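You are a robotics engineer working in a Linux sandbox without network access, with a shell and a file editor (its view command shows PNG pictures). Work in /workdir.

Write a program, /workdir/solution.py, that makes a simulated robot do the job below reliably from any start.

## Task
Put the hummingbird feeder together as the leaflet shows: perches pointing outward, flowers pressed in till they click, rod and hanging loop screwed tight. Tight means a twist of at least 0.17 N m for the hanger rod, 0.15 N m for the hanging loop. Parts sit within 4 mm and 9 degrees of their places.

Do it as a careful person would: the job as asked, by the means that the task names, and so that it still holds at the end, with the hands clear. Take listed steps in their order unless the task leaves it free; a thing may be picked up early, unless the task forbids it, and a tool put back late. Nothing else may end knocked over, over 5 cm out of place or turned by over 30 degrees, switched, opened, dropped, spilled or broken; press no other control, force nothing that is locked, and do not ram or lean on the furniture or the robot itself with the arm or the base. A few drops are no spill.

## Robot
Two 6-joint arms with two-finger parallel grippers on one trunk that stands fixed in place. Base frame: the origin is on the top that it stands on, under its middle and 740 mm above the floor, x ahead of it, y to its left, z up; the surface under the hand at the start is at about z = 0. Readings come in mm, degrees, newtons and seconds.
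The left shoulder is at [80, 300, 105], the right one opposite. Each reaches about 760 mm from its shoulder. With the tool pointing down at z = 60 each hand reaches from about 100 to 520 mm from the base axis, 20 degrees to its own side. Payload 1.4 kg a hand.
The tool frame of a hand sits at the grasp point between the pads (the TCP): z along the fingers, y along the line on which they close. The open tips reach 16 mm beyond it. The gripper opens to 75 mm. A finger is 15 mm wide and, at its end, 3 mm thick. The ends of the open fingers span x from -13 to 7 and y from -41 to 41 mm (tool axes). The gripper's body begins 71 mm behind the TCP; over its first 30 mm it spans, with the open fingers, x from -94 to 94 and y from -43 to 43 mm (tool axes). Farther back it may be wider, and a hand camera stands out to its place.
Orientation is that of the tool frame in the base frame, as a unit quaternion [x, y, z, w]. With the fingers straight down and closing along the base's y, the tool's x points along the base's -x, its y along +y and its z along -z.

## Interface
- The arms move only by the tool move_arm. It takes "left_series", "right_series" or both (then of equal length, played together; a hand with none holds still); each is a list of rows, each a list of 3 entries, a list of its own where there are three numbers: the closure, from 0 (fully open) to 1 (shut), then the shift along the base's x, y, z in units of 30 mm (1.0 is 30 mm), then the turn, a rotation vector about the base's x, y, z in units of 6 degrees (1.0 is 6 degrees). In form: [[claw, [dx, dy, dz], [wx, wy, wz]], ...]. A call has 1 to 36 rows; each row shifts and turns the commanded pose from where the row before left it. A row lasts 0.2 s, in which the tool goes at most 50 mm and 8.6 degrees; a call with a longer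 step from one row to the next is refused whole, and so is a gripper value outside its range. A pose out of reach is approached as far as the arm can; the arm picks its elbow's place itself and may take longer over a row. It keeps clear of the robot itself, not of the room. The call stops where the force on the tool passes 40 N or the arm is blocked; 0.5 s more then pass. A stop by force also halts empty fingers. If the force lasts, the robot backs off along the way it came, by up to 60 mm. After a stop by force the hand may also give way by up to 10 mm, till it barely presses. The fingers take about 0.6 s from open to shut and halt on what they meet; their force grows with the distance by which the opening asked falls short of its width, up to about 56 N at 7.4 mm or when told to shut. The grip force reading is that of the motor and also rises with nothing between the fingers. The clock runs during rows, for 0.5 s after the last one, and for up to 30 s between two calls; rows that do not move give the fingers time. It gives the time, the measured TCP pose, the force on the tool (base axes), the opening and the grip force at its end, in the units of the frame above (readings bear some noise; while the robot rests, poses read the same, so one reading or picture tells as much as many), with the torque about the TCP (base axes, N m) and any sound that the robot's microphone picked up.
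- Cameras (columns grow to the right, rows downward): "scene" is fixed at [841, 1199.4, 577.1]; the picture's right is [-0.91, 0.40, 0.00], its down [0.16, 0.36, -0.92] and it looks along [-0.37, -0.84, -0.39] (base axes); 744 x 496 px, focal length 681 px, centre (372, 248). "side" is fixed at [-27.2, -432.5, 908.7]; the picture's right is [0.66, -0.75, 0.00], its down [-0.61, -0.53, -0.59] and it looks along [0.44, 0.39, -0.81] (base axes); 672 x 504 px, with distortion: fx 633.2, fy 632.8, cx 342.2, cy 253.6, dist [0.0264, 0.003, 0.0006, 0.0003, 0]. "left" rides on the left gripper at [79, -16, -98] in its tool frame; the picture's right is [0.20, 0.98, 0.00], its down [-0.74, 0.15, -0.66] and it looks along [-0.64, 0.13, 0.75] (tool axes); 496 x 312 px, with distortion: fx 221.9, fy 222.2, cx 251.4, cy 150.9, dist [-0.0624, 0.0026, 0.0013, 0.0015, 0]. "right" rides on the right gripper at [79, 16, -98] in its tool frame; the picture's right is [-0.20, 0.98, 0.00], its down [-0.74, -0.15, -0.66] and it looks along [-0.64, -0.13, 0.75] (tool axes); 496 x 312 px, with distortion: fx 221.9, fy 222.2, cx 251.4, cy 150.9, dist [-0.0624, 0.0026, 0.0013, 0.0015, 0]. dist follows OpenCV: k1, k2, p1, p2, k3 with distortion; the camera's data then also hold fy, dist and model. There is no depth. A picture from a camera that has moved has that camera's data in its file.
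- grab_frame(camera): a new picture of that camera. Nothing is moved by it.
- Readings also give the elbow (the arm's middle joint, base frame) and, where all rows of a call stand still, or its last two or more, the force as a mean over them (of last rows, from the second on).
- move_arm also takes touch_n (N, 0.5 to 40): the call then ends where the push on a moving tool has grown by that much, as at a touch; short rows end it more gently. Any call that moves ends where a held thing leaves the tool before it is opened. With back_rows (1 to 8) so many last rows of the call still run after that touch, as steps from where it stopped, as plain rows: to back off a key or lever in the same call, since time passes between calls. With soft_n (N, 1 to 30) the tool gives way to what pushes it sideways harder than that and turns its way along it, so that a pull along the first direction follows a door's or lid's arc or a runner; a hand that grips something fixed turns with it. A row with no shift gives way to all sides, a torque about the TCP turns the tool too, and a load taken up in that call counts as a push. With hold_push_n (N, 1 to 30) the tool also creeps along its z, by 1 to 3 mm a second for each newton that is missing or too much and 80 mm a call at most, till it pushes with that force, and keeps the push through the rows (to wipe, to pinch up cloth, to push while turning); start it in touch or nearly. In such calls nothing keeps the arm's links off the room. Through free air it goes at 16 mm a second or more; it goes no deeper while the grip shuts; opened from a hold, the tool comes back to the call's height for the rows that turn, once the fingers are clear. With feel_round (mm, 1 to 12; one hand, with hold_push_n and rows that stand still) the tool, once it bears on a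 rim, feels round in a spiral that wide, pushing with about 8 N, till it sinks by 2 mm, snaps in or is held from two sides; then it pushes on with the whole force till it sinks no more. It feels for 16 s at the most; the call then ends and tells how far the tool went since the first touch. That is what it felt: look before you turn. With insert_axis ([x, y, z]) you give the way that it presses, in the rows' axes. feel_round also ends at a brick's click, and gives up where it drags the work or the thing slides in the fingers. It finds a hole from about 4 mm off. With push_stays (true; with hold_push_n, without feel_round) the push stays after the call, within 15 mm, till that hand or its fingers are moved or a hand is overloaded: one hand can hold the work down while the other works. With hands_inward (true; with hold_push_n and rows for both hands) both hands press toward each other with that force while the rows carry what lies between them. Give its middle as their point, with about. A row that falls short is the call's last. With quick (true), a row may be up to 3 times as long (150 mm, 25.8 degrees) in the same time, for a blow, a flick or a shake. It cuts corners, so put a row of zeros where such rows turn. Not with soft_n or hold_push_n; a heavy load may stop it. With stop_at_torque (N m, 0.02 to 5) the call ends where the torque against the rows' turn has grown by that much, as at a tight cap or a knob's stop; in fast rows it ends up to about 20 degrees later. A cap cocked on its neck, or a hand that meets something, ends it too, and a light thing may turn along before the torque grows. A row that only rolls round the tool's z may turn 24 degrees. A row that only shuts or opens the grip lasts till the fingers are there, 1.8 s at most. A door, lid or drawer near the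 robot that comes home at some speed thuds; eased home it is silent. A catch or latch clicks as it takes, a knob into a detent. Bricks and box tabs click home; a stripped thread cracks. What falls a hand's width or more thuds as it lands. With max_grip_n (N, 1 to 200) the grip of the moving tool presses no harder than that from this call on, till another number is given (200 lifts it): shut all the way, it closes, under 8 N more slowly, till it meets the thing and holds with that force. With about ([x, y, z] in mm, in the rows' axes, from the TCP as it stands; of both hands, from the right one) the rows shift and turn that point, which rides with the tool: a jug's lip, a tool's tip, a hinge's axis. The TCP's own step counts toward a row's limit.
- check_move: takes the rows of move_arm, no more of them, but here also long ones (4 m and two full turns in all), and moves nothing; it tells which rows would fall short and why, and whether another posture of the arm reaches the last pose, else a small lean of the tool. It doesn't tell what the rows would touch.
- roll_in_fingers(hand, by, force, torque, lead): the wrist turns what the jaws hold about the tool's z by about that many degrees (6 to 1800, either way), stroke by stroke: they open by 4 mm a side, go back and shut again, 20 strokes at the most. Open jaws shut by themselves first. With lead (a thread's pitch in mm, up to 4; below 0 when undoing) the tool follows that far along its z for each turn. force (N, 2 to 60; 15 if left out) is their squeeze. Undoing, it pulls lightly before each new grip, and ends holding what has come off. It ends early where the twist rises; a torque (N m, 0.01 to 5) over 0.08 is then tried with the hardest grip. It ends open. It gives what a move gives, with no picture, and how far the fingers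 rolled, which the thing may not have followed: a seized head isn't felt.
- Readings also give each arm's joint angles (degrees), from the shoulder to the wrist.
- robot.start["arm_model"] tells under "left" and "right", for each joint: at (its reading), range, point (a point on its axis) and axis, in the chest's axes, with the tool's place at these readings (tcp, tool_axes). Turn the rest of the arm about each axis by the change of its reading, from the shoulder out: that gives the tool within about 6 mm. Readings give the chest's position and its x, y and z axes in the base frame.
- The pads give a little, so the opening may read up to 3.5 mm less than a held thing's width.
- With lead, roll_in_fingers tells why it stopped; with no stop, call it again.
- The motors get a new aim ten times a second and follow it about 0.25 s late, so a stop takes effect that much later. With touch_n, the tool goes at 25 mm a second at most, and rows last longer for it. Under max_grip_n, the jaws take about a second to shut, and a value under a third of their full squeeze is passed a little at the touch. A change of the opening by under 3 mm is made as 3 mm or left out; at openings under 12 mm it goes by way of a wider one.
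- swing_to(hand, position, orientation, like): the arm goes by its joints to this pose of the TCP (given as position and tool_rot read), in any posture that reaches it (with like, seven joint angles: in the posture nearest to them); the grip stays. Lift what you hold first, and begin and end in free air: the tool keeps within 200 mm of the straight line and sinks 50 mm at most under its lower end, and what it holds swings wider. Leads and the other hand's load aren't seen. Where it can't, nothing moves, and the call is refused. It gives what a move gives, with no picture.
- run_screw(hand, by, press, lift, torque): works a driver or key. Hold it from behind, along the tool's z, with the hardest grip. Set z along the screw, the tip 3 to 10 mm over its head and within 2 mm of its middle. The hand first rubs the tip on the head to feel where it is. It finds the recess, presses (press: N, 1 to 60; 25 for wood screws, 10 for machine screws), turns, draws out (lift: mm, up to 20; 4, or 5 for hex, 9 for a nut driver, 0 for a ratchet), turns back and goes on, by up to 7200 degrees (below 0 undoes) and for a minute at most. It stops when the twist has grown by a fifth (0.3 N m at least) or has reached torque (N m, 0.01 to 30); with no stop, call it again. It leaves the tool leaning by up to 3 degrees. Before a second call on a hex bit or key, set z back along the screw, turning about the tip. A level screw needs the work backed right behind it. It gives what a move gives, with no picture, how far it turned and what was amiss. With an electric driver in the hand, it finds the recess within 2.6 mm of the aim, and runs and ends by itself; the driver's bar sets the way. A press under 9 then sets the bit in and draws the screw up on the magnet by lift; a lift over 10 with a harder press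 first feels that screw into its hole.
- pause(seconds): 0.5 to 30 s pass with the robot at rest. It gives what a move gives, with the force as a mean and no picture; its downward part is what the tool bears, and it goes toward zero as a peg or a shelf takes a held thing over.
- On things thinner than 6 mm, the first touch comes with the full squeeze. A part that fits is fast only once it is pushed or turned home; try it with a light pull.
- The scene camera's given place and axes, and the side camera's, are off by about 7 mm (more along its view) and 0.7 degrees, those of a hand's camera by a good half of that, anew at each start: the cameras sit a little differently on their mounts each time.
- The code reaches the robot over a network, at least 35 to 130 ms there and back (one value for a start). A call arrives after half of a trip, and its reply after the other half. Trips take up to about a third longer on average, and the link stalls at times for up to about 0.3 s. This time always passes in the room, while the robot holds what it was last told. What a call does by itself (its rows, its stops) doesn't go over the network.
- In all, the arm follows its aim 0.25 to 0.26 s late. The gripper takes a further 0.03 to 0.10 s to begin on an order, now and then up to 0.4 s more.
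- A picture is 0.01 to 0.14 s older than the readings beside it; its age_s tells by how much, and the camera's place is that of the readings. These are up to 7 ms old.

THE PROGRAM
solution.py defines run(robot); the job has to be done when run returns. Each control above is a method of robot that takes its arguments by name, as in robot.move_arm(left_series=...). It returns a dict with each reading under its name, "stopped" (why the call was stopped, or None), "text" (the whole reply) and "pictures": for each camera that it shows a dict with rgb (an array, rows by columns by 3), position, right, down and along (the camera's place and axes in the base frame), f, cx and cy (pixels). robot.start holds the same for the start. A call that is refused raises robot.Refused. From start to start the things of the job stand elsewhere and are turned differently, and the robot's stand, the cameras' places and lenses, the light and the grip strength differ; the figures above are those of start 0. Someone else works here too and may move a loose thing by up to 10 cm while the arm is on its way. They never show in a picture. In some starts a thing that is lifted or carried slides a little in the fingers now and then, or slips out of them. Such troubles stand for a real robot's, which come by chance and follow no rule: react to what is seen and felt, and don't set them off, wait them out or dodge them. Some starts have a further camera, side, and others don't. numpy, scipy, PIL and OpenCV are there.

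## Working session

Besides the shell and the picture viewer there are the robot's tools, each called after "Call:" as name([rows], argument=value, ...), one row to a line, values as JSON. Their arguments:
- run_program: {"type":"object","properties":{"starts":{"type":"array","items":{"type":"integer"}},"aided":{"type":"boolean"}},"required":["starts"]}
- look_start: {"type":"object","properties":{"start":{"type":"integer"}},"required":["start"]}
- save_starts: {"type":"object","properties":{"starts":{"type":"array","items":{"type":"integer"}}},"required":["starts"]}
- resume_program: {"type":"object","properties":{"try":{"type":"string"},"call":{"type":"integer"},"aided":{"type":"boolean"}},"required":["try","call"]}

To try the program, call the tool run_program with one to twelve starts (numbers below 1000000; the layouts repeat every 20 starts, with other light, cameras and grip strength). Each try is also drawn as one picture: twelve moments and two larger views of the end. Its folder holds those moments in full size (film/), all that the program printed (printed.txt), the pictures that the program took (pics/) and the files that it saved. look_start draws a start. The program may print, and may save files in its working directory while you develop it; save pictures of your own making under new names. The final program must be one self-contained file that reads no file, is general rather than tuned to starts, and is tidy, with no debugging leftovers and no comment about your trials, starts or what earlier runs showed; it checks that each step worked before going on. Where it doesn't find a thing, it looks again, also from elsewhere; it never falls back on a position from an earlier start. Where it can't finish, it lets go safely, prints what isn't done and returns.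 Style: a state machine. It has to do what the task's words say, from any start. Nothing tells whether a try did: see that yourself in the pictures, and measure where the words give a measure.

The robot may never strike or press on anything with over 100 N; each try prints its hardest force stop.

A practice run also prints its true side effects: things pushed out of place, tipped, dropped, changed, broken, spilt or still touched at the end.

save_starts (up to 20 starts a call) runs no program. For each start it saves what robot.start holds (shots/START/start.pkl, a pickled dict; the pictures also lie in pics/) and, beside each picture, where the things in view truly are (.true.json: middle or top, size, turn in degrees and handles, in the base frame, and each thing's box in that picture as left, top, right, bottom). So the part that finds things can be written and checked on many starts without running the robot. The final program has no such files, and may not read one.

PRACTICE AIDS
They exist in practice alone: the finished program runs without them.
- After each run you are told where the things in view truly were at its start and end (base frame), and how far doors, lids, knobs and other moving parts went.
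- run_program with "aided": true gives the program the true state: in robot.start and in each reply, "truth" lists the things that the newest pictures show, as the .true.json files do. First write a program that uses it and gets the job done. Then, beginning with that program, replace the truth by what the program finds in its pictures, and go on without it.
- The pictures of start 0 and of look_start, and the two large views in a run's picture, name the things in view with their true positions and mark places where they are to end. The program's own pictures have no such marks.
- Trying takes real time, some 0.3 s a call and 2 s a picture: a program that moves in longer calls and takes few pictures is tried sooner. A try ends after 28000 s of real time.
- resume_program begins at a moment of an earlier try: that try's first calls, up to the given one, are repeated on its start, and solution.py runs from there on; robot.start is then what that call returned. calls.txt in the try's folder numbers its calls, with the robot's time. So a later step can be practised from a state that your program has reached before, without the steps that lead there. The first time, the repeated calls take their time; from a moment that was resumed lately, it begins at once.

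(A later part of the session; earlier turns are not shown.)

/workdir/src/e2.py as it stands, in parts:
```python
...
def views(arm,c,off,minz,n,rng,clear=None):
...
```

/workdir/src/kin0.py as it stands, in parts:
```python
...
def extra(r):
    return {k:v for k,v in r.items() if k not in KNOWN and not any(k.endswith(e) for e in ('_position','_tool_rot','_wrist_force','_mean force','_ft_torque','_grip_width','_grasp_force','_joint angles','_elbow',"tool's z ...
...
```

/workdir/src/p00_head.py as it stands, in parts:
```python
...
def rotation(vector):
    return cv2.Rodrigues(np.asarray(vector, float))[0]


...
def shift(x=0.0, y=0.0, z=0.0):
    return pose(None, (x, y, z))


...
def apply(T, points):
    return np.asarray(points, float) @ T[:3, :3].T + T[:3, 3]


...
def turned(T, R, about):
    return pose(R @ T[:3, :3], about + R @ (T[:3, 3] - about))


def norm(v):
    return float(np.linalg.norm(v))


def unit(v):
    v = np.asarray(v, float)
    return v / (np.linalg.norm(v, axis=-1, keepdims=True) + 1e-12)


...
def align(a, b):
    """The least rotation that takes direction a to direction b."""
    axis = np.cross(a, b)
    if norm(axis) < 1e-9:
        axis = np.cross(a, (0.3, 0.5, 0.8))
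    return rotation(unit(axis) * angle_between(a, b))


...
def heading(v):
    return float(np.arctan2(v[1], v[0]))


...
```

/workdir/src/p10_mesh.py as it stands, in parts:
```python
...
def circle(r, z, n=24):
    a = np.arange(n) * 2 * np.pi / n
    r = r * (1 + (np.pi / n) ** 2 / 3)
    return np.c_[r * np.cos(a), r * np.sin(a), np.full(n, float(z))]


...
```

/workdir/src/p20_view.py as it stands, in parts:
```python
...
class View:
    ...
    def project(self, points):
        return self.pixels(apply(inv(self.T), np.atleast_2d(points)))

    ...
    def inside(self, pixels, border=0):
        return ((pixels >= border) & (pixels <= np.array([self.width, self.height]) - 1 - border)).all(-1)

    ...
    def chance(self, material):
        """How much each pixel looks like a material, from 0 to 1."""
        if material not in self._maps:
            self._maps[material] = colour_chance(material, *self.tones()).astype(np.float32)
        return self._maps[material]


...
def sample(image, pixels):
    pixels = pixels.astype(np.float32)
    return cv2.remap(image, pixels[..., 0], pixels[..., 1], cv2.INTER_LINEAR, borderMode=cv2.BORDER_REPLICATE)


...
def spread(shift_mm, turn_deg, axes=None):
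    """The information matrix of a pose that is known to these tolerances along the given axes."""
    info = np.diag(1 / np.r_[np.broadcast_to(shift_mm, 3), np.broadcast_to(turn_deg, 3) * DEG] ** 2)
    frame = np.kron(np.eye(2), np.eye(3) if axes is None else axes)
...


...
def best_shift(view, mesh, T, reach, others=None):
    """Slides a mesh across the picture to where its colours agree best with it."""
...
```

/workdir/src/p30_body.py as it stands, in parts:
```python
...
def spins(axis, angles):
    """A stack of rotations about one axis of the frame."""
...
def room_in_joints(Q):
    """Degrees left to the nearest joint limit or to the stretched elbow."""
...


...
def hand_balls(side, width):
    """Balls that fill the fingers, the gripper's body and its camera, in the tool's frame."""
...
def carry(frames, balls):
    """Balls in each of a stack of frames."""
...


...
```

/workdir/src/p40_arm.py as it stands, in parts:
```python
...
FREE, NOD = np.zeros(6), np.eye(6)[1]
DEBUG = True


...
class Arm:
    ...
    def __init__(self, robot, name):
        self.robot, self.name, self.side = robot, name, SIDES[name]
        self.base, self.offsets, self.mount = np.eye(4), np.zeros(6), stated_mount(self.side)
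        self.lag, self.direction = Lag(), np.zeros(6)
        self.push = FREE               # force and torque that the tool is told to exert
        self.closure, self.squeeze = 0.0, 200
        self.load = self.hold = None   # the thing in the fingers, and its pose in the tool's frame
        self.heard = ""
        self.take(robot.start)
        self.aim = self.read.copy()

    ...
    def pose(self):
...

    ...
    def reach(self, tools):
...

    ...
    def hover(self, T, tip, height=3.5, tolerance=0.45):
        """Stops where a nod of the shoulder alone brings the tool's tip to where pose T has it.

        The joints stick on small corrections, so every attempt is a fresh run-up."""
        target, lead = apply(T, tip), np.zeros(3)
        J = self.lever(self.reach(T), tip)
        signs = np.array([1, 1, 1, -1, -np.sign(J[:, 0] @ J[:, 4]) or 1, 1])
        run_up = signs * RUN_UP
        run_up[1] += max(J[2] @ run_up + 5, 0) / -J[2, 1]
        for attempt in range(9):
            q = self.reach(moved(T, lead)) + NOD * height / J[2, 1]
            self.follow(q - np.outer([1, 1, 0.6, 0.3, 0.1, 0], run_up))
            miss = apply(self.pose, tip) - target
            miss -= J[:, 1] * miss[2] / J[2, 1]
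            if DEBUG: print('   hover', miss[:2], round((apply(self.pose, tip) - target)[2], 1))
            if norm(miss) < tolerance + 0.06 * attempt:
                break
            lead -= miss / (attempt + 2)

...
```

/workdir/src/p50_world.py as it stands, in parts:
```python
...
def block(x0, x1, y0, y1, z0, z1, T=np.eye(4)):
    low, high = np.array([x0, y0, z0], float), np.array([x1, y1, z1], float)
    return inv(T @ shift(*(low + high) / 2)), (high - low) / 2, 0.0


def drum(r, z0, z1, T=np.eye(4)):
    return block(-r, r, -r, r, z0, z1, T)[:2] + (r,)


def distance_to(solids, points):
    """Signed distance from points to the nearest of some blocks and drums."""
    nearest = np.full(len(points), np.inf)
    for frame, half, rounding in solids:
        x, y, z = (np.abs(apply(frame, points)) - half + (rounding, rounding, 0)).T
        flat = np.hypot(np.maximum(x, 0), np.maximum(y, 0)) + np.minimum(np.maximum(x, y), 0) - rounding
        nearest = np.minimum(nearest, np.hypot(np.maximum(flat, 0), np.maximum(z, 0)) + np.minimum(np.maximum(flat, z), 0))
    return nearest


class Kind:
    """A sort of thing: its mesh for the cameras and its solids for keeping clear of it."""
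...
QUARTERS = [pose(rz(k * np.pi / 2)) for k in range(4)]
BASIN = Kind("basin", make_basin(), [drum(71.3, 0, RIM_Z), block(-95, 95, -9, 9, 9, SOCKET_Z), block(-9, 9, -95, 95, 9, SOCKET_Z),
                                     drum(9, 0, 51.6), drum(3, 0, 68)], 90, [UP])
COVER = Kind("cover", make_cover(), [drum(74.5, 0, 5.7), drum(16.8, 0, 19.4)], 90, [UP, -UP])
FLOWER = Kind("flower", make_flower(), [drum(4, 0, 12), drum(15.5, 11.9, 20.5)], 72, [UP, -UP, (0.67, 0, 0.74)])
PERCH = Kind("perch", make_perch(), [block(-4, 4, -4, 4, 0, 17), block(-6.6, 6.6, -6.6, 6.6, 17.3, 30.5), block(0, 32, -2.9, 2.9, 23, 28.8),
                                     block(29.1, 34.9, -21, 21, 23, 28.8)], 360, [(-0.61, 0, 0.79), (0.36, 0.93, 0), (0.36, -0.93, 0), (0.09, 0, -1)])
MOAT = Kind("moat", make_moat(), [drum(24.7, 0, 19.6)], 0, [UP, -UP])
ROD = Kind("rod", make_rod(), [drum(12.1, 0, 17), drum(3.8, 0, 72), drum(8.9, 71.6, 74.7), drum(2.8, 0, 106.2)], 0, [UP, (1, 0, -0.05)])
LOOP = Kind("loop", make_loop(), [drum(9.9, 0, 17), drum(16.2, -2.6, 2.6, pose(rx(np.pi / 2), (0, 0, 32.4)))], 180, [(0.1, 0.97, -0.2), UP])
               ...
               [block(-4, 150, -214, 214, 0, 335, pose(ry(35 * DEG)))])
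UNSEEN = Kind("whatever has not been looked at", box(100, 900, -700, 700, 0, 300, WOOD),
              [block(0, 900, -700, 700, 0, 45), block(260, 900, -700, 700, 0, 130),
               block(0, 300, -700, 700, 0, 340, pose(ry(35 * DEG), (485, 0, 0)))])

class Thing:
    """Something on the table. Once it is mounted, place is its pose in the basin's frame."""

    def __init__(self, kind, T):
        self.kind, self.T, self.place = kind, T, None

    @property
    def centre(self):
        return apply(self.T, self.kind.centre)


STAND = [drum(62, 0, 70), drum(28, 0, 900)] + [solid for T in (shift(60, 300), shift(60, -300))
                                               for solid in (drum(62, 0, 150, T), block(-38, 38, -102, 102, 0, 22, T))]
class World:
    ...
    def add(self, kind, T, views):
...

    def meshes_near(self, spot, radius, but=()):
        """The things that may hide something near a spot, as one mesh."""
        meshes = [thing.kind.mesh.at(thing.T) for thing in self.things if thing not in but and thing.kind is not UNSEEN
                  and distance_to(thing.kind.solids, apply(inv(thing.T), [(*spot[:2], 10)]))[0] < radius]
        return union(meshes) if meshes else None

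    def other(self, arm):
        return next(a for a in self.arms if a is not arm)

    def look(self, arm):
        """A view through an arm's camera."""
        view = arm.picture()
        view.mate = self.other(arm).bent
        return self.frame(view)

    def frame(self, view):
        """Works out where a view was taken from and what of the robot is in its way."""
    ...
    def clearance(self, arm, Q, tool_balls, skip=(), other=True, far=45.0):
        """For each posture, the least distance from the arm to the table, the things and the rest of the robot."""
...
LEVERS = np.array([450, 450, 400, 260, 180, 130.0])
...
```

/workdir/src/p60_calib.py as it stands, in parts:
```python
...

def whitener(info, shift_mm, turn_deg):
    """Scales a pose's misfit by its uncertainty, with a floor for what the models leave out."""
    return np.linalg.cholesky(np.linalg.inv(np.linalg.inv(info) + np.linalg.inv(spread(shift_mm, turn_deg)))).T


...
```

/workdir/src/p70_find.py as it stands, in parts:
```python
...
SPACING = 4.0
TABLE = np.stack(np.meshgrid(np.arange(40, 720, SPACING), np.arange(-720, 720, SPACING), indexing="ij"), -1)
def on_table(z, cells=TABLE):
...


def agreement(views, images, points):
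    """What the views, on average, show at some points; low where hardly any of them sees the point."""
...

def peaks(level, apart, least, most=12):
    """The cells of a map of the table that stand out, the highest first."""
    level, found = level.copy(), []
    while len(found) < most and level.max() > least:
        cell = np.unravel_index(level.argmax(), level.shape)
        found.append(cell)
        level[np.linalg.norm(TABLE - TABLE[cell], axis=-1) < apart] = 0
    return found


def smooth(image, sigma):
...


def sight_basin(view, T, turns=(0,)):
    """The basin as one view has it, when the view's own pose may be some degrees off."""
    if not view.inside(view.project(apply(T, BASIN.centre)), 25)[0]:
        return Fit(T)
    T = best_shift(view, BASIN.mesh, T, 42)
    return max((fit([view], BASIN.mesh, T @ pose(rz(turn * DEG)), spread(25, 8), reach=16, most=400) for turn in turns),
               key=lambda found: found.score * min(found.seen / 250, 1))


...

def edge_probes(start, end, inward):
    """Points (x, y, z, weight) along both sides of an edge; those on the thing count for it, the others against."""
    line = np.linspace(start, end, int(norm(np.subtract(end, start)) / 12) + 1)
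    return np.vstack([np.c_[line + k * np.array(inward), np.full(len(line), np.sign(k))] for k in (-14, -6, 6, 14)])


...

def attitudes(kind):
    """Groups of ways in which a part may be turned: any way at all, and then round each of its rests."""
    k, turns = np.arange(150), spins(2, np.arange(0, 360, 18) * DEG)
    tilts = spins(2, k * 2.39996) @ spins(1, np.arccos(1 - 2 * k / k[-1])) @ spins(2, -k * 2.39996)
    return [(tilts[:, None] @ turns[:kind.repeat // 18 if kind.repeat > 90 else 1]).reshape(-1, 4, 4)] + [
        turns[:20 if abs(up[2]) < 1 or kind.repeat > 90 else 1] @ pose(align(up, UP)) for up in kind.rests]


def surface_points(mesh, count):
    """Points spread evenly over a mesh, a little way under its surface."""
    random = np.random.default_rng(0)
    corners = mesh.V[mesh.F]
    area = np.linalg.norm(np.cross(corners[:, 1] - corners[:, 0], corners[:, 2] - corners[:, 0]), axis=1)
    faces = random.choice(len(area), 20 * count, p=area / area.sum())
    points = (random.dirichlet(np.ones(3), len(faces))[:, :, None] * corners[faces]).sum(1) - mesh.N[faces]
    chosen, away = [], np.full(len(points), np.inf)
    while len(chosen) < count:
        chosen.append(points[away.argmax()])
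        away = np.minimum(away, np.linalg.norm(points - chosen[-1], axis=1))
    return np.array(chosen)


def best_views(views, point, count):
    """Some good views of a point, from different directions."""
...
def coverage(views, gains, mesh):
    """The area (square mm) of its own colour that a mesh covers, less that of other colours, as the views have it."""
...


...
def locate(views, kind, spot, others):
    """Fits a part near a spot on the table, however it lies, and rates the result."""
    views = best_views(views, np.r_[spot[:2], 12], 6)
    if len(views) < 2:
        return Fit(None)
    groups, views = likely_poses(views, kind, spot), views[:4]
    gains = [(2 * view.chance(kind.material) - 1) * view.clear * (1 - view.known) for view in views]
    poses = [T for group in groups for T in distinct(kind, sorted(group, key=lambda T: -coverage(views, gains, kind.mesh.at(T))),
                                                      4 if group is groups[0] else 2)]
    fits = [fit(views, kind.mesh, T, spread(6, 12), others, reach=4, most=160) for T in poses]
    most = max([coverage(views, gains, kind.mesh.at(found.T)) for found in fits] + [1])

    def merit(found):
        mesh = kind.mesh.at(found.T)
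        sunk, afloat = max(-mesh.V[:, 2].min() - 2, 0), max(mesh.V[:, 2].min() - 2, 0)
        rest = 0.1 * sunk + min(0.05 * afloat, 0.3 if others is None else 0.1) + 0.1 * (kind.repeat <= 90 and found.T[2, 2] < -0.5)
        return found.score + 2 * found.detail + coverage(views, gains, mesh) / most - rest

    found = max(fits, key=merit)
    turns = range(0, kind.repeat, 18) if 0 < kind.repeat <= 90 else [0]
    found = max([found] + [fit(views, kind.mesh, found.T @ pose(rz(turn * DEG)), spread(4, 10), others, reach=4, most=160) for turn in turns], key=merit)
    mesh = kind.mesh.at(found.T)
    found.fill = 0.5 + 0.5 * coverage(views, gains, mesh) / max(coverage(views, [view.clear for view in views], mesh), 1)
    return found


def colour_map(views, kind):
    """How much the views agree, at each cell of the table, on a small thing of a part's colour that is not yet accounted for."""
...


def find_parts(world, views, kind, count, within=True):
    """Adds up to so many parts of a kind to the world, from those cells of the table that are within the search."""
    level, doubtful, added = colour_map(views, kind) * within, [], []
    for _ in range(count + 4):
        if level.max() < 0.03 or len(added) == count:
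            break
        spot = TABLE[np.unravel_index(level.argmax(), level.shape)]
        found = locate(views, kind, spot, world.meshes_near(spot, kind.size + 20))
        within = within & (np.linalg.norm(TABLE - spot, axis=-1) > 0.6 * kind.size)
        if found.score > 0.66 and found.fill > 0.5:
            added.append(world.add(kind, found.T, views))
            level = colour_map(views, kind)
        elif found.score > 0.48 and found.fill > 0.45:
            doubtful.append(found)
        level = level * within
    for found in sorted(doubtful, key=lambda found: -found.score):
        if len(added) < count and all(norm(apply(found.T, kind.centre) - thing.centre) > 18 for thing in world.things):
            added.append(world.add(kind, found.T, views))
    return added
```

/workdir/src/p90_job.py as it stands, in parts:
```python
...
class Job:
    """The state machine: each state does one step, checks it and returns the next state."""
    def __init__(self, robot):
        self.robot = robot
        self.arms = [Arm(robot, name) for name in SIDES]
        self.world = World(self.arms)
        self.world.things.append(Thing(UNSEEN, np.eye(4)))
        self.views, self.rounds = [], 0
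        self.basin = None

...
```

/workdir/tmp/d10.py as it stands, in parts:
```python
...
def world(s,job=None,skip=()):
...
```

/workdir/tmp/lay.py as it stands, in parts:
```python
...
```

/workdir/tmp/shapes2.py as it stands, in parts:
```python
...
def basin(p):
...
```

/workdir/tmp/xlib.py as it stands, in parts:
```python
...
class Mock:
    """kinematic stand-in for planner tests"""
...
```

View /workdir/tmp/m.png

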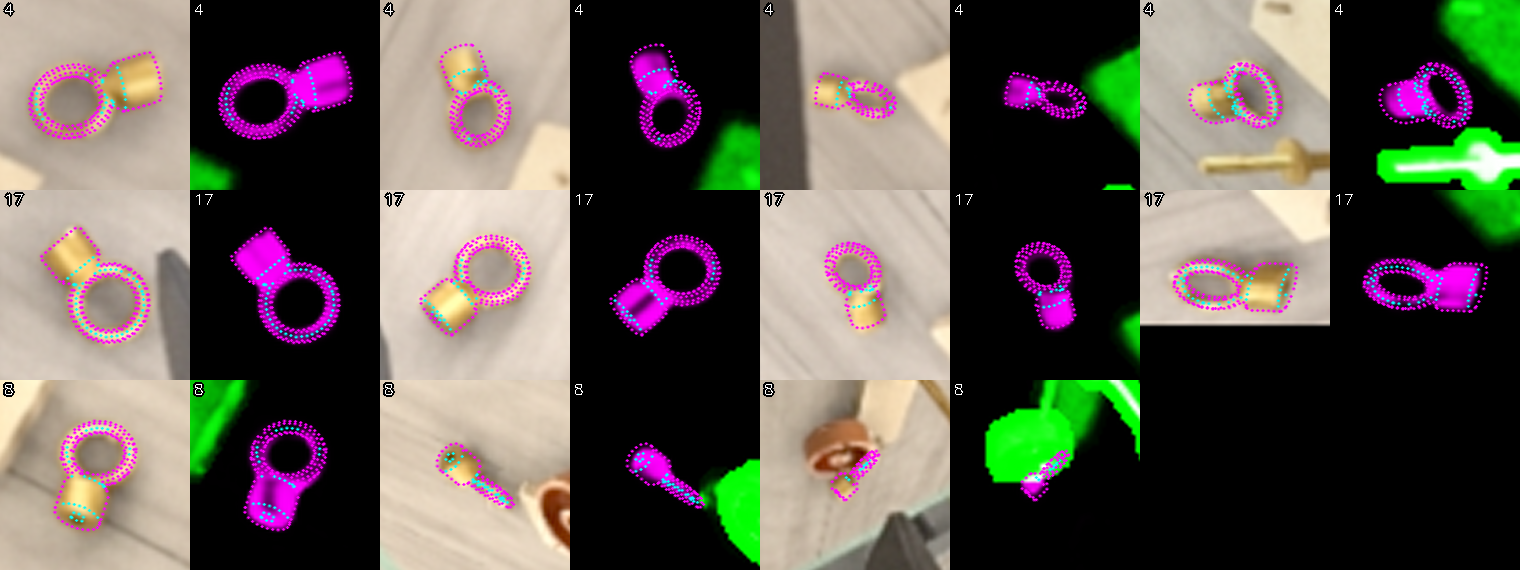

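```bash
cd /workdir/tmp; cat > k12.py <<'E'
from xlib import *
arm=Arm(Mock(0),'right');a=np.arange(-180,180,5)
def run(ok):
    best=c=0
    for x in np.r_[ok,ok]: c=c+1 if x else 0;best=max(best,c)
    return min(best*5-5,360)
for z,depth,name in ((192,3,'ring'),(128,9,'flange'),(62,9,'barrel')):
  print(name)
  for d in (240,280,320,360,400,440):
    row=[];U=[np.zeros(72,bool),np.zeros(72,bool)]
    for l in (0,10,20,30,40,50,60,70):
        b=0
        for i,s in enumerate((1,-1)):
            T=np.array([pose(rz(x*DEG)@ry(s*l*DEG)@DOWNWARD,(60+d,-300,z))@shift(1+(9-depth)*.4,0,-depth) for x in a])
            ok=room_in_joints(arm.reach(T))>4;b=max(b,run(ok));U[i]|=ok
        row.append(b)
    print(' ',d,row,'union',[run(u) for u in U])
E
python k12.py
```

```text
ring
  240 [0, 60, 120, 120, 120, 120, 110, 110] union [25, 120]
  280 [0, 60, 120, 130, 130, 130, 130, 120] union [20, 130]
  320 [0, 20, 120, 130, 140, 140, 130, 130] union [20, 140]
  360 [0, 0, 110, 130, 140, 140, 140, 130] union [20, 140]
  400 [0, 0, 80, 120, 130, 140, 140, 140] union [15, 140]
  440 [0, 0, 30, 100, 120, 130, 140, 140] union [15, 140]
flange
  240 [240, 230, 190, 170, 160, 150, 130, 120] union [290, 240]
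  280 [240, 230, 190, 180, 160, 150, 140, 130] union [270, 240]
  320 [240, 220, 190, 170, 160, 160, 150, 140] union [270, 240]
  360 [60, 190, 180, 170, 160, 160, 150, 140] union [70, 240]
  400 [0, 140, 160, 160, 160, 150, 150, 140] union [25, 160]
  440 [0, 5, 130, 140, 150, 150, 150, 140] union [20, 150]
barrel
  240 [240, 250, 270, 190, 180, 160, 140, 50] union [290, 240]
  280 [240, 250, 210, 200, 180, 160, 150, 45] union [270, 240]
  320 [240, 250, 210, 200, 190, 170, 150, 140] union [270, 240]
  360 [240, 230, 210, 200, 190, 170, 160, 140] union [260, 240]
  400 [230, 230, 220, 200, 180, 170, 160, 150] union [250, 230]
  440 [65, 230, 190, 180, 170, 170, 160, 150] union [75, 230]
```

```bash
cd /workdir; python - <<'E'
s=open('src/p70_find.py').read()
s=s.replace("(2 * view.chance(kind.material) - 1) * view.clear","(view.chance(kind.material) - 0.4) / 0.6 * view.clear")
s=s.replace('''    mesh = kind.mesh.at(found.T)
    found.fill = 0.5 + 0.5 * coverage(views, gains, mesh) / max(coverage(views, [view.clear for view in views], mesh), 1)
    return found
''','''    return found if coverage(views, gains, kind.mesh.at(found.T)) > 0 else Fit(None)
''').replace('''    """Fits a part near a spot on the table, however it lies, and rates the result."""''','''    """Fits a part near a spot on the table, however it lies."""''')
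s=s[:s.index('def find_parts')]+'''def find_parts(world, views, kind, count, within=True):
    """Adds up to so many parts of a kind from the cells within the search; returns the spots that need a closer look."""
    level, doubtful = colour_map(views, kind) * within, []
    while count and len(doubtful) < 4 and level.max() > 0.03:
        spot = TABLE[np.unravel_index(level.argmax(), level.shape)]
        found = locate(views, kind, spot, world.meshes_near(spot, kind.size + 20))
        within = within & ~around(spot, 0.7 * kind.size)
        if found.score > 0.66:
            world.add(kind, found.T, views)
            count -= 1
            level = colour_map(views, kind) if count else level
        else:
            doubtful.append((found.score + level.max(), spot))
        level = level * within
    return [spot for _, spot in sorted(doubtful, key=lambda pair: -pair[0])]


def refit(views, thing, T, others, reach=14):
    """Fits a part that should lie about at pose T, nearly as high and as tilted."""
    T = best_shift(views[0], thing.kind.mesh, T, reach, others) if reach else T
    return fit(views, thing.kind.mesh, T, spread((8, 8, 2), (4, 4, 8)), others, prior=thing.T)


def fit_held(view, arm):
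    """Fits the thing in an arm's fingers; it may have swung round the line on which they close."""
    mesh, tool = arm.load.kind.mesh, arm.pose
    tolerance = spread((2.5, 1, 2.5), (3, 8, 3), tool[:3, :3])
    found = fit([view], mesh, tool @ arm.hold, tolerance, centre=apply(inv(arm.hold), (0, 0, 9)))
    if found.score < 0.7:
        guesses = [turned(tool @ arm.hold, rotation(tool[:3, 1] * swing * DEG), apply(tool, (0, 0, 9))) for swing in (0, -15, 15, -35, 35)]
        found = max([found] + [fit([view], mesh, best_shift(view, mesh, T, 16), tolerance / 3, prior=T) for T in guesses], key=lambda f: f.score)
    return found
'''
s=s.replace('''def peaks(level''','''def around(spot, radius):
    return np.linalg.norm(TABLE - spot[:2], axis=-1) < radius


def peaks(level''').replace("level[np.linalg.norm(TABLE - TABLE[cell], axis=-1) < apart] = 0","level[around(TABLE[cell], apart)] = 0")
a=s.index('def sight_basin');b=s.index('def edge_probes')
s=s[:a]+'''def credit(found):
    return found.score * min(found.seen / 250, 1)


def sight_basin(view, mesh, T, turns=(0,)):
    """The basin, with what is on it, as one view has it, when the view's own pose may be some degrees off."""
    if not view.inside(view.project(apply(T, BASIN.centre)), 25)[0]:
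        return Fit(T)
    T = best_shift(view, mesh, T, 42)
    return max((fit([view], mesh, T @ pose(rz(turn * DEG)), spread(25, 8), reach=16, most=400) for turn in turns), key=credit)


def levelled(T):
    return pose(rz(heading(T[:3, 0])), (*T[:2, 3], 0))


def find_basin(views, mesh, facing=0.0):
    """The pose of the basin, turned by at most an eighth from a heading; None if it isn't seen."""
    colour = RED if RED in mesh.material else GREEN
    level = smooth(agreement(views, [view.chance(colour) for view in views], on_table(30)), 30 / SPACING)
    for cell in peaks(level, 120, 0.15, 4):
        T = pose(rz(facing), (*TABLE[cell], 0))
        found = max([Fit(T)] + [sight_basin(view, mesh, T, range(-45, 45, 15)) for view in best_views(views, apply(T, BASIN.centre), 3)], key=credit)
        if credit(found) > 0.6:
            return levelled(found.T)
    return None


'''+s[b:]
open('src/p70_find.py','w').write(s)

s=open('src/p50_world.py').read()
s=s.replace('''(high - low) / 2, 0.0
''','''(high - low) / 2, 0.0, np.inf
''').replace('''def drum(r, z0, z1, T=np.eye(4)):
    return block(-r, r, -r, r, z0, z1, T)[:2] + (r,)''','''def drum(r, z0, z1, T=np.eye(4), wall=np.inf):
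    return block(-r, r, -r, r, z0, z1, T)[:2] + (r, wall)''').replace("for frame, half, rounding in solids:","for frame, half, rounding, wall in solids:").replace('''- rounding
        nearest''','''- rounding
        flat = np.maximum(flat, -flat - wall)
        nearest''')
s=s.replace('''[drum(71.3, 0, RIM_Z), block(-95, 95, -9, 9, 9, SOCKET_Z), block(-9, 9, -95, 95, 9, SOCKET_Z),
                                     drum(9, 0, 51.6), drum(3, 0, 68)], 90, [UP])''','''[drum(71.1, 0, RIM_Z, wall=8), drum(64, 0, 7.8), block(-7, 7, -7, 7, 0, 51.6), drum(3, 0, 67.3)]
             + [block(64, 94.7, -9, 9, 8, SOCKET_Z, T) for T in QUARTERS], 90, [UP])''')
a=s.index('UNSEEN = Kind');b=s.index('class Thing')
s=s[:a]+'''
# Room that the arms keep out of until the things that may stand in it have been found.
UNSEEN_PARTS = Kind("low parts", box(0, 900, -800, 800, 0, 45, NOTHING), [block(0, 900, -800, 800, 0, 45)])
UNSEEN_ROD = Kind("rod", box(260, 900, -800, 800, 0, 130, NOTHING), [block(260, 900, -800, 800, 0, 130)])
UNSEEN_LEAFLET = Kind("leaflet", box(485, 900, -800, 800, 0, 280, NOTHING), [block(0, 300, -800, 800, 0, 340, pose(ry(35 * DEG), (485, 0, 0)))])


'''+s[b:]
s=s.replace("thing.kind is not UNSEEN\n","thing.kind.material != NOTHING\n")
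s=s.replace('''    def other(self, arm):''','''    def drop(self, kind):
        self.things = [thing for thing in self.things if thing.kind is not kind]

    def room(self, points, but=()):
        """The distance from points to the nearest thing or part of the robot's stand."""
        flat = points.reshape(-1, 3)
        distances = [distance_to(thing.kind.solids, apply(inv(thing.T), flat)) for thing in self.things if thing not in but]
        return np.min(distances + [distance_to(STAND, flat)], 0).reshape(points.shape[:-1])

    def other(self, arm):''')
s=s.replace('''        view.mate = self.other(arm).bent
''','''        view.mate, view.white = self.other(arm).bent, arm.white
''')
open('src/p50_world.py','w').write(s)
s=open('src/p40_arm.py').read()
s=s.replace('''        self.heard = ""
''','''        self.heard, self.white = "", None   # sounds so far; the table's colour in this arm's camera
        self.foot = np.array([60.0, 300 * self.side])
''').replace("DEBUG = True\n","").replace('''            if DEBUG: print('   hover', miss[:2], round((apply(self.pose, tip) - target)[2], 1))
''','')
open('src/p40_arm.py','w').write(s)
s=open('src/p60_calib.py').read()
s=s.replace('''def whitener(''','''def handy(arm, Q, point, count):
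    """Some of the postures that see a point from different sides and are quickly reached one after the other."""
    sight, chosen, taken = unit((arm.tools(Q) @ arm.mount)[:, :3, 3] - point), [arm.q], np.zeros(len(Q))
    while len(chosen) <= min(count, len(Q)):
        best = int(np.argmin(np.abs((Q - chosen[-1]) * LEVERS).sum(1) + 600 * (1 - sight[:, 2]) + taken))
        chosen.append(Q[best])
        taken = taken + 2000 * np.exp(-(1 - sight @ sight[best]) / 0.08)
    return chosen[1:]


def whitener(''')
open('src/p60_calib.py','w').write(s)
E
cat > src/p80_plan.py <<'E'
# ---------------------------------------------------------------- choosing how to hold and where to put
def jaws_at(depth):
    """The tool's pose in the frame of the spot that its pads hold, so deep beyond the TCP."""
    return shift(1 + 0.4 * (9 - depth), 0, -depth)


class Grip:
    """All ways to hold a part at one spot across some directions, as tool poses in the part's frame."""

    def __init__(self, kind, spot, across, width, depth=9.0, squeeze=25, lean=180, price=0.0):
        self.width, self.squeeze, self.price = width, squeeze, price
        pitches = spins(1, np.arange(-lean, lean + 0.1, 7.5) * DEG)
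        tools = np.vstack([pose(rz(a * DEG) @ DOWNWARD, spot) @ pitches @ jaws_at(depth) for a in across])
        balls = carry(tools, hand_balls(0, width + 5))
        self.tools = tools[(distance_to(kind.solids, balls[..., :3].reshape(-1, 3)).reshape(len(tools), -1) - balls[..., 3]).min(1) > 0.5]


ALL_ROUND = range(0, 360, 15)
GRIPS = {BASIN: [Grip(BASIN, (0, 0, 42), (0, 90, 180, 270), 14, squeeze=45, lean=30)],
         PERCH: [Grip(PERCH, (0, 0, 24), (0, 180), 13.3, squeeze=30), Grip(PERCH, (14.2, 0, 25.9), (90, 270), 41.4, 7, price=2)],
         COVER: [Grip(COVER, (0, 0, 14), ALL_ROUND, 33.5, squeeze=45, lean=45)],
         FLOWER: [Grip(FLOWER, (0, 0, 16.6), ALL_ROUND, 30, 11.5, 50), Grip(FLOWER, (0, 0, 6), ALL_ROUND, 8, 11, price=1)],
         ROD: [Grip(ROD, (0, 0, 85), ALL_ROUND, 5.5, 7, 40, lean=37.5), Grip(ROD, (0, 0, 8), ALL_ROUND, 24.2, squeeze=50, price=2)],
         MOAT: [Grip(MOAT, (0, 0, 11), ALL_ROUND, 49.4, squeeze=30)],
         LOOP: [Grip(LOOP, (0, 0, 7), ALL_ROUND, 19.7, squeeze=40)]}
LIFT, SLACK = 35.0, 12.0   # how high a thing is lifted straight up; how much wider than it the jaws open


def reach_cost(arm, tools, width, rise):
    """How awkward it is for an arm to come straight down to each of some tool poses; infinite where it can't."""
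    cost, balls = np.full(tools.shape[:-2], np.inf), hand_balls(arm.side, width)
    fair = tools[..., 2, 2] < -0.4
    fair[fair] = (tools[fair][:, 2] @ np.c_[balls[:, :3], np.ones(len(balls))].T - balls[:, 3]).min(1) > 0.3
    tools = tools[fair]
    room = np.minimum(room_in_joints(arm.reach(tools)), room_in_joints(arm.reach(shift(z=rise) @ tools)))
    cost[fair] = np.where(room > 3, 4 * np.exp(-np.maximum(room, 0) / 8) + (np.arccos(-tools[:, 2, 2].clip(-1, 1)) / (40 * DEG)) ** 2, np.inf)
    return cost


def crowding(world, arm, tools, width, rise, skip=()):
    """How near an arm comes to things on the way down to each of some tool poses, as a cost."""
    if not len(tools):
        return np.zeros(0)
    room = [world.clearance(arm, arm.reach(shift(z=z) @ tools), hand_balls(arm.side, width), skip, False, 12) for z in (0, 4, 12, 22, rise)]
    return np.where(np.min(room, 0) > 0.3, 5 * np.exp(-np.maximum(np.min(room[1:], 0), 0) / 2.5), np.inf)


def cheapest(cost, extra):
    """The index of the least cost, and that cost, when a dear extra(indices) has to be added to it."""
    order, best = np.argsort(cost)[:min(900, int(np.isfinite(cost).sum()))], (np.inf, None)
    for first in range(0, len(order), 100):
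        batch = order[first:first + 100]
        if cost[batch[0]] > best[0] - 0.5:
            break
        total = cost[batch] + extra(batch)
        best = min(best, (total.min(), batch[total.argmin()]), key=lambda pair: pair[0])
    return best


class Move:
    """An arm takes a thing with its tool at a pose in the thing's frame, and brings it to a goal."""

    def __init__(self, cost=np.inf, arm=None, thing=None, grip=None, tool=None, goal=None):
        self.cost, self.arm, self.thing, self.grip, self.tool, self.goal = cost, arm, thing, grip, tool, goal


def plan_move(world, thing, goals, prices=0.0, rise=LIFT):
    """The handiest move of a thing to one of some goals, each with its price."""
    moves = [Move()]
    for arm, grip in itertools.product(world.arms, GRIPS[thing.kind]):
        cost = reach_cost(arm, thing.T @ grip.tools, grip.width + SLACK, LIFT) + grip.price
        tools, cost = grip.tools[np.isfinite(cost)], cost[np.isfinite(cost)]
        cost += crowding(world, arm, thing.T @ tools, grip.width + SLACK, LIFT)
        tools, cost = tools[np.isfinite(cost)], cost[np.isfinite(cost)]
        if len(tools):
            ends = goals[:, None] @ tools
            cost = (reach_cost(arm, ends, grip.width + 8, rise) + cost + np.reshape(prices, (-1, 1))).ravel()
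            total, k = cheapest(cost, lambda some: crowding(world, arm, ends.reshape(-1, 4, 4)[some], grip.width + 8, rise, [thing]))
            if k is not None:
                moves.append(Move(total, arm, thing, grip, tools[k % len(tools)], goals[k // len(tools)]))
    return min(moves, key=lambda move: move.cost)


def basin_sites(world, basin):
    """Poses for the basin that both arms reach well and that leave room all round, with their prices."""
    grid = np.array(list(itertools.product(np.arange(190, 440, 10), np.arange(-150, 151, 10))), float)
    sites = np.vstack([basin.T[None]] + [[pose(rz(heading(basin.T[:3, 0]) + turn * DEG), (x, y, 0)) for x, y in grid] for turn in range(-45, 45, 15)])
    arm_tips = [(x, y, 0) for x, y in ((82, 10), (82, -10), (98, 18), (98, -18), (120, 0), (120, 22), (120, -22))]
    rim = np.vstack([circle(72, 0, 24)] + [apply(T, arm_tips) for T in QUARTERS])
    points = rim @ sites[:, :3, :3].transpose(0, 2, 1) + sites[:, None, :3, 3]
    room = sample(world.room(on_table(10), [basin]).astype(np.float32), ((points[..., :2] - TABLE[0, 0]) / SPACING)[..., ::-1]).min(1)
    prices = np.where(room > 5, 8 * np.exp(-room / 12), np.inf) + np.linalg.norm(sites[:, :2, 3] - basin.T[:2, 3], axis=1) / 400
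    for arm in world.arms:
        prices += (np.maximum(np.linalg.norm(sites[:, :2, 3] - arm.foot, axis=1) - 370, 0) / 35) ** 2
    prices[1:] += 1.5
    best = np.argsort(prices)[:30]
    return sites[best], prices[best]


def free_spots(world, thing, count=2):
    """Clear places on the table between the arms' stands, not far from a thing."""
    room = world.room(on_table(8), [thing]) - thing.kind.size
    feet = np.min([np.linalg.norm(TABLE - arm.foot, axis=-1) for arm in world.arms], 0)
    price = 6 * np.exp(-np.maximum(room, 0) / 25) + np.linalg.norm(TABLE - thing.centre[:2], axis=-1) / 250 + ((feet - 280) / 110) ** 2
    level = (room > 8) * (np.abs(TABLE[..., 1]) < 380) * (TABLE[..., 0] > 140) * (TABLE[..., 0] < 540) / (1 + price)
    return [TABLE[cell] for cell in peaks(level, 90, 0, count)]


def laid_poses(kind, ups, spots):
    """Poses of a part just above some spots, with each of some of its directions pointing up."""
    poses = (spins(2, np.arange(0, 360, 30) * DEG) @ np.array([pose(align(up, UP)) for up in ups])[:, None]).reshape(-1, 4, 4)
    poses[:, :2, 3] = -(poses[:, :2, :3] @ kind.centre)
    poses[:, 2, 3] = 1.5 - (poses[:, 2, :3] @ kind.mesh.V.T).min(1)
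    return np.vstack([shift(*spot, z) @ poses for spot in spots for z in (0, 7)])


def plan_turning_over(world, thing):
    """A move that lays a part down in a clear place, as near to its handiest rest as the arm can turn it."""
    kind, now = thing.kind, thing.T[2, :3]
    ups = np.vstack([now, kind.rests[0], spread_directions(500)])
    ups = ups[(ups @ kind.rests[0] >= now @ kind.rests[0] - 1e-6) & (ups @ now > -0.35)]
    spots = free_spots(world, thing)
    if not spots:
        return Move()
    goals = laid_poses(kind, ups, spots)
    raised = (goals[:, 2, :3] @ kind.mesh.V.T).min(1) + goals[:, 2, 3] > 3
    return plan_move(world, thing, goals, np.arccos(np.clip(goals[:, 2, :3] @ kind.rests[0], -1, 1)) / (6 * DEG) + 1.5 * raised)


class Stroke:
    """Tool poses, 5 degrees apart and clockwise, through which an arm can turn a thing that stands on the feeder's axis."""

    def __init__(self, arm, headings, tool):
        self.arm, self.first, self.last, self.tool = arm, headings[0], headings[0] - 5 * DEG * (len(headings) - 1), tool

    def at(self, spot, headings):
        return shift(*spot) @ spins(2, np.atleast_1d(headings)) @ self.tool

    def start(self, facing):
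        """Where to take hold of a flat thing that has this heading: in line with it, or as near as may be."""
        return self.first if facing is None else min(self.last + (facing - self.last) % np.pi, self.first)


def plan_strokes(world, spot, depth, width):
    strokes, headings = [], np.arange(180, -180, -5) * DEG
    for arm, lean in itertools.product(world.arms, (20, 30, 40, 50, -20, -30, -40, -50)):
        tool = pose(ry(lean * DEG) @ DOWNWARD) @ jaws_at(depth)
        tools = shift(*spot) @ spins(2, headings) @ tool
        fair = np.min([room_in_joints(arm.reach(shift(z=z) @ tools)) for z in (4, -7)], 0) > 4
        if fair.any():
            fair[fair] = world.clearance(arm, arm.reach(tools[fair]), hand_balls(arm.side, width), other=False, far=12) > 1
            for first in np.flatnonzero(fair & ~np.roll(fair, 1)):
                strokes.append(Stroke(arm, np.roll(headings, -first)[:np.roll(fair, -first).argmin()], tool))
    return strokes
E
python - <<'E'
s=open('/workdir/src/p70_find.py').read()
a=s.index('def attitudes(');b=s.index('def surface_points')
s=s[:a]+'''def spread_directions(count):
    k = np.arange(count)
    return (spins(2, k * 2.39996) @ spins(1, np.arccos(1 - 2 * k / k[-1])))[:, :3, 2]


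def attitudes(kind):
    """Groups of ways in which a part may be turned: any way at all, and then round each of its rests."""
    turns, tilts = spins(2, np.arange(0, 360, 18) * DEG), np.array([pose(align(UP, axis)) for axis in spread_directions(150)])
    return [(tilts[:, None] @ turns[:kind.repeat // 18 if kind.repeat > 90 else 1]).reshape(-1, 4, 4)] + [
        turns[:20 if abs(up[2]) < 0.9999 or kind.repeat > 90 else 1] @ pose(align(up, UP)) for up in kind.rests]


'''+s[b:]
open('/workdir/src/p70_find.py','w').write(s)
E
cd tmp; cat > k13.py <<'E'
from d10 import *
print({k.name:[len(g.tools) for g in G] for k,G in GRIPS.items()})
for s in range(20):
    job=Job(Mock(s));job.views=[];job=world(s,job);W=job.world;B=job.basin;t=time.time()
    S,P=basin_sites(W,B);m=plan_move(W,B,S,P)
    print(s,B.T[:2,3].round(),'stay' if S[0] is B.T or np.allclose(S[0],B.T) else '',P[0].round(1),'->',m.arm.name,m.goal[:2,3],round(m.cost,1),[int(norm(m.goal[:2,3]-a.foot)) for a in W.arms],'%.1fs'%(time.time()-t))
E
python - <<'E'
s=open('/workdir/src/p90_job.py').read()
s=s.replace("Thing(UNSEEN, np","Thing(UNSEEN_ROD, np");open('/workdir/src/p90_job.py','w').write(s)
E
python k13.py
```

```text
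{'basin': [36], 'perch': [76, 98], 'cover': [264], 'flower': [1176, 264], 'rod': [216, 1032], 'moat': [1176], 'loop': [980]}
0 [428.  37.]  3.1 -> left [230.  20.] 4.2 [327, 362] 0.2s
1 [325. -72.]  2.1 -> right [220. -40.] 3.0 [375, 305] 0.2s
2 [207. -33.] stay 0.9 -> right [206.58 -32.59] 1.8 [363, 304] 0.3s
3 [ 416. -127.]  3.4 -> right [200.  60.] 4.5 [277, 386] 0.2s
4 [323. -87.]  1.9 -> right [200. -40.] 2.8 [367, 295] 0.2s
5 [413.  41.]  6.2 -> left [340.  20.] 7.4 [395, 425] 0.2s
6 [ 299. -100.]  1.9 -> right [230. -30.] 2.8 [371, 319] 0.2s
7 [228. 107.]  1.7 -> left [220.  40.] 2.6 [305, 375] 0.2s
8 [312.  68.]  1.7 -> left [270.  10.] 2.6 [358, 374] 0.2s
9 [377.  90.]  4.5 -> left [320.  10.] 5.5 [389, 404] 0.2s
10 [400.  -1.]  2.5 -> right [270.  10.] 3.7 [358, 374] 0.2s
11 [290. -23.] stay 1.4 -> right [289.59 -22.71] 2.4 [396, 360] 0.2s
12 [348. 189.]  5.1 -> left [300.  50.] 6.1 [346, 424] 0.2s
13 [ 354. -205.]  3.5 -> right [190. -60.] 4.4 [382, 272] 0.2s
14 [413.   6.]  2.8 -> right [260. -40.] 4.1 [394, 328] 0.2s
15 [369. -38.]  4.9 -> right [210.   0.] 5.9 [335, 335] 0.2s
16 [415.   5.]  2.3 -> left [230. -10.] 3.4 [353, 336] 0.2s
17 [227.  66.]  1.7 -> left [240.  30.] 2.5 [324, 375] 0.2s
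18 [380. -60.]  2.0 -> right [230. -30.] 3.0 [371, 319] 0.2s
19 [423. -86.]  2.5 -> right [220. -30.] 3.5 [366, 313] 0.2s
```

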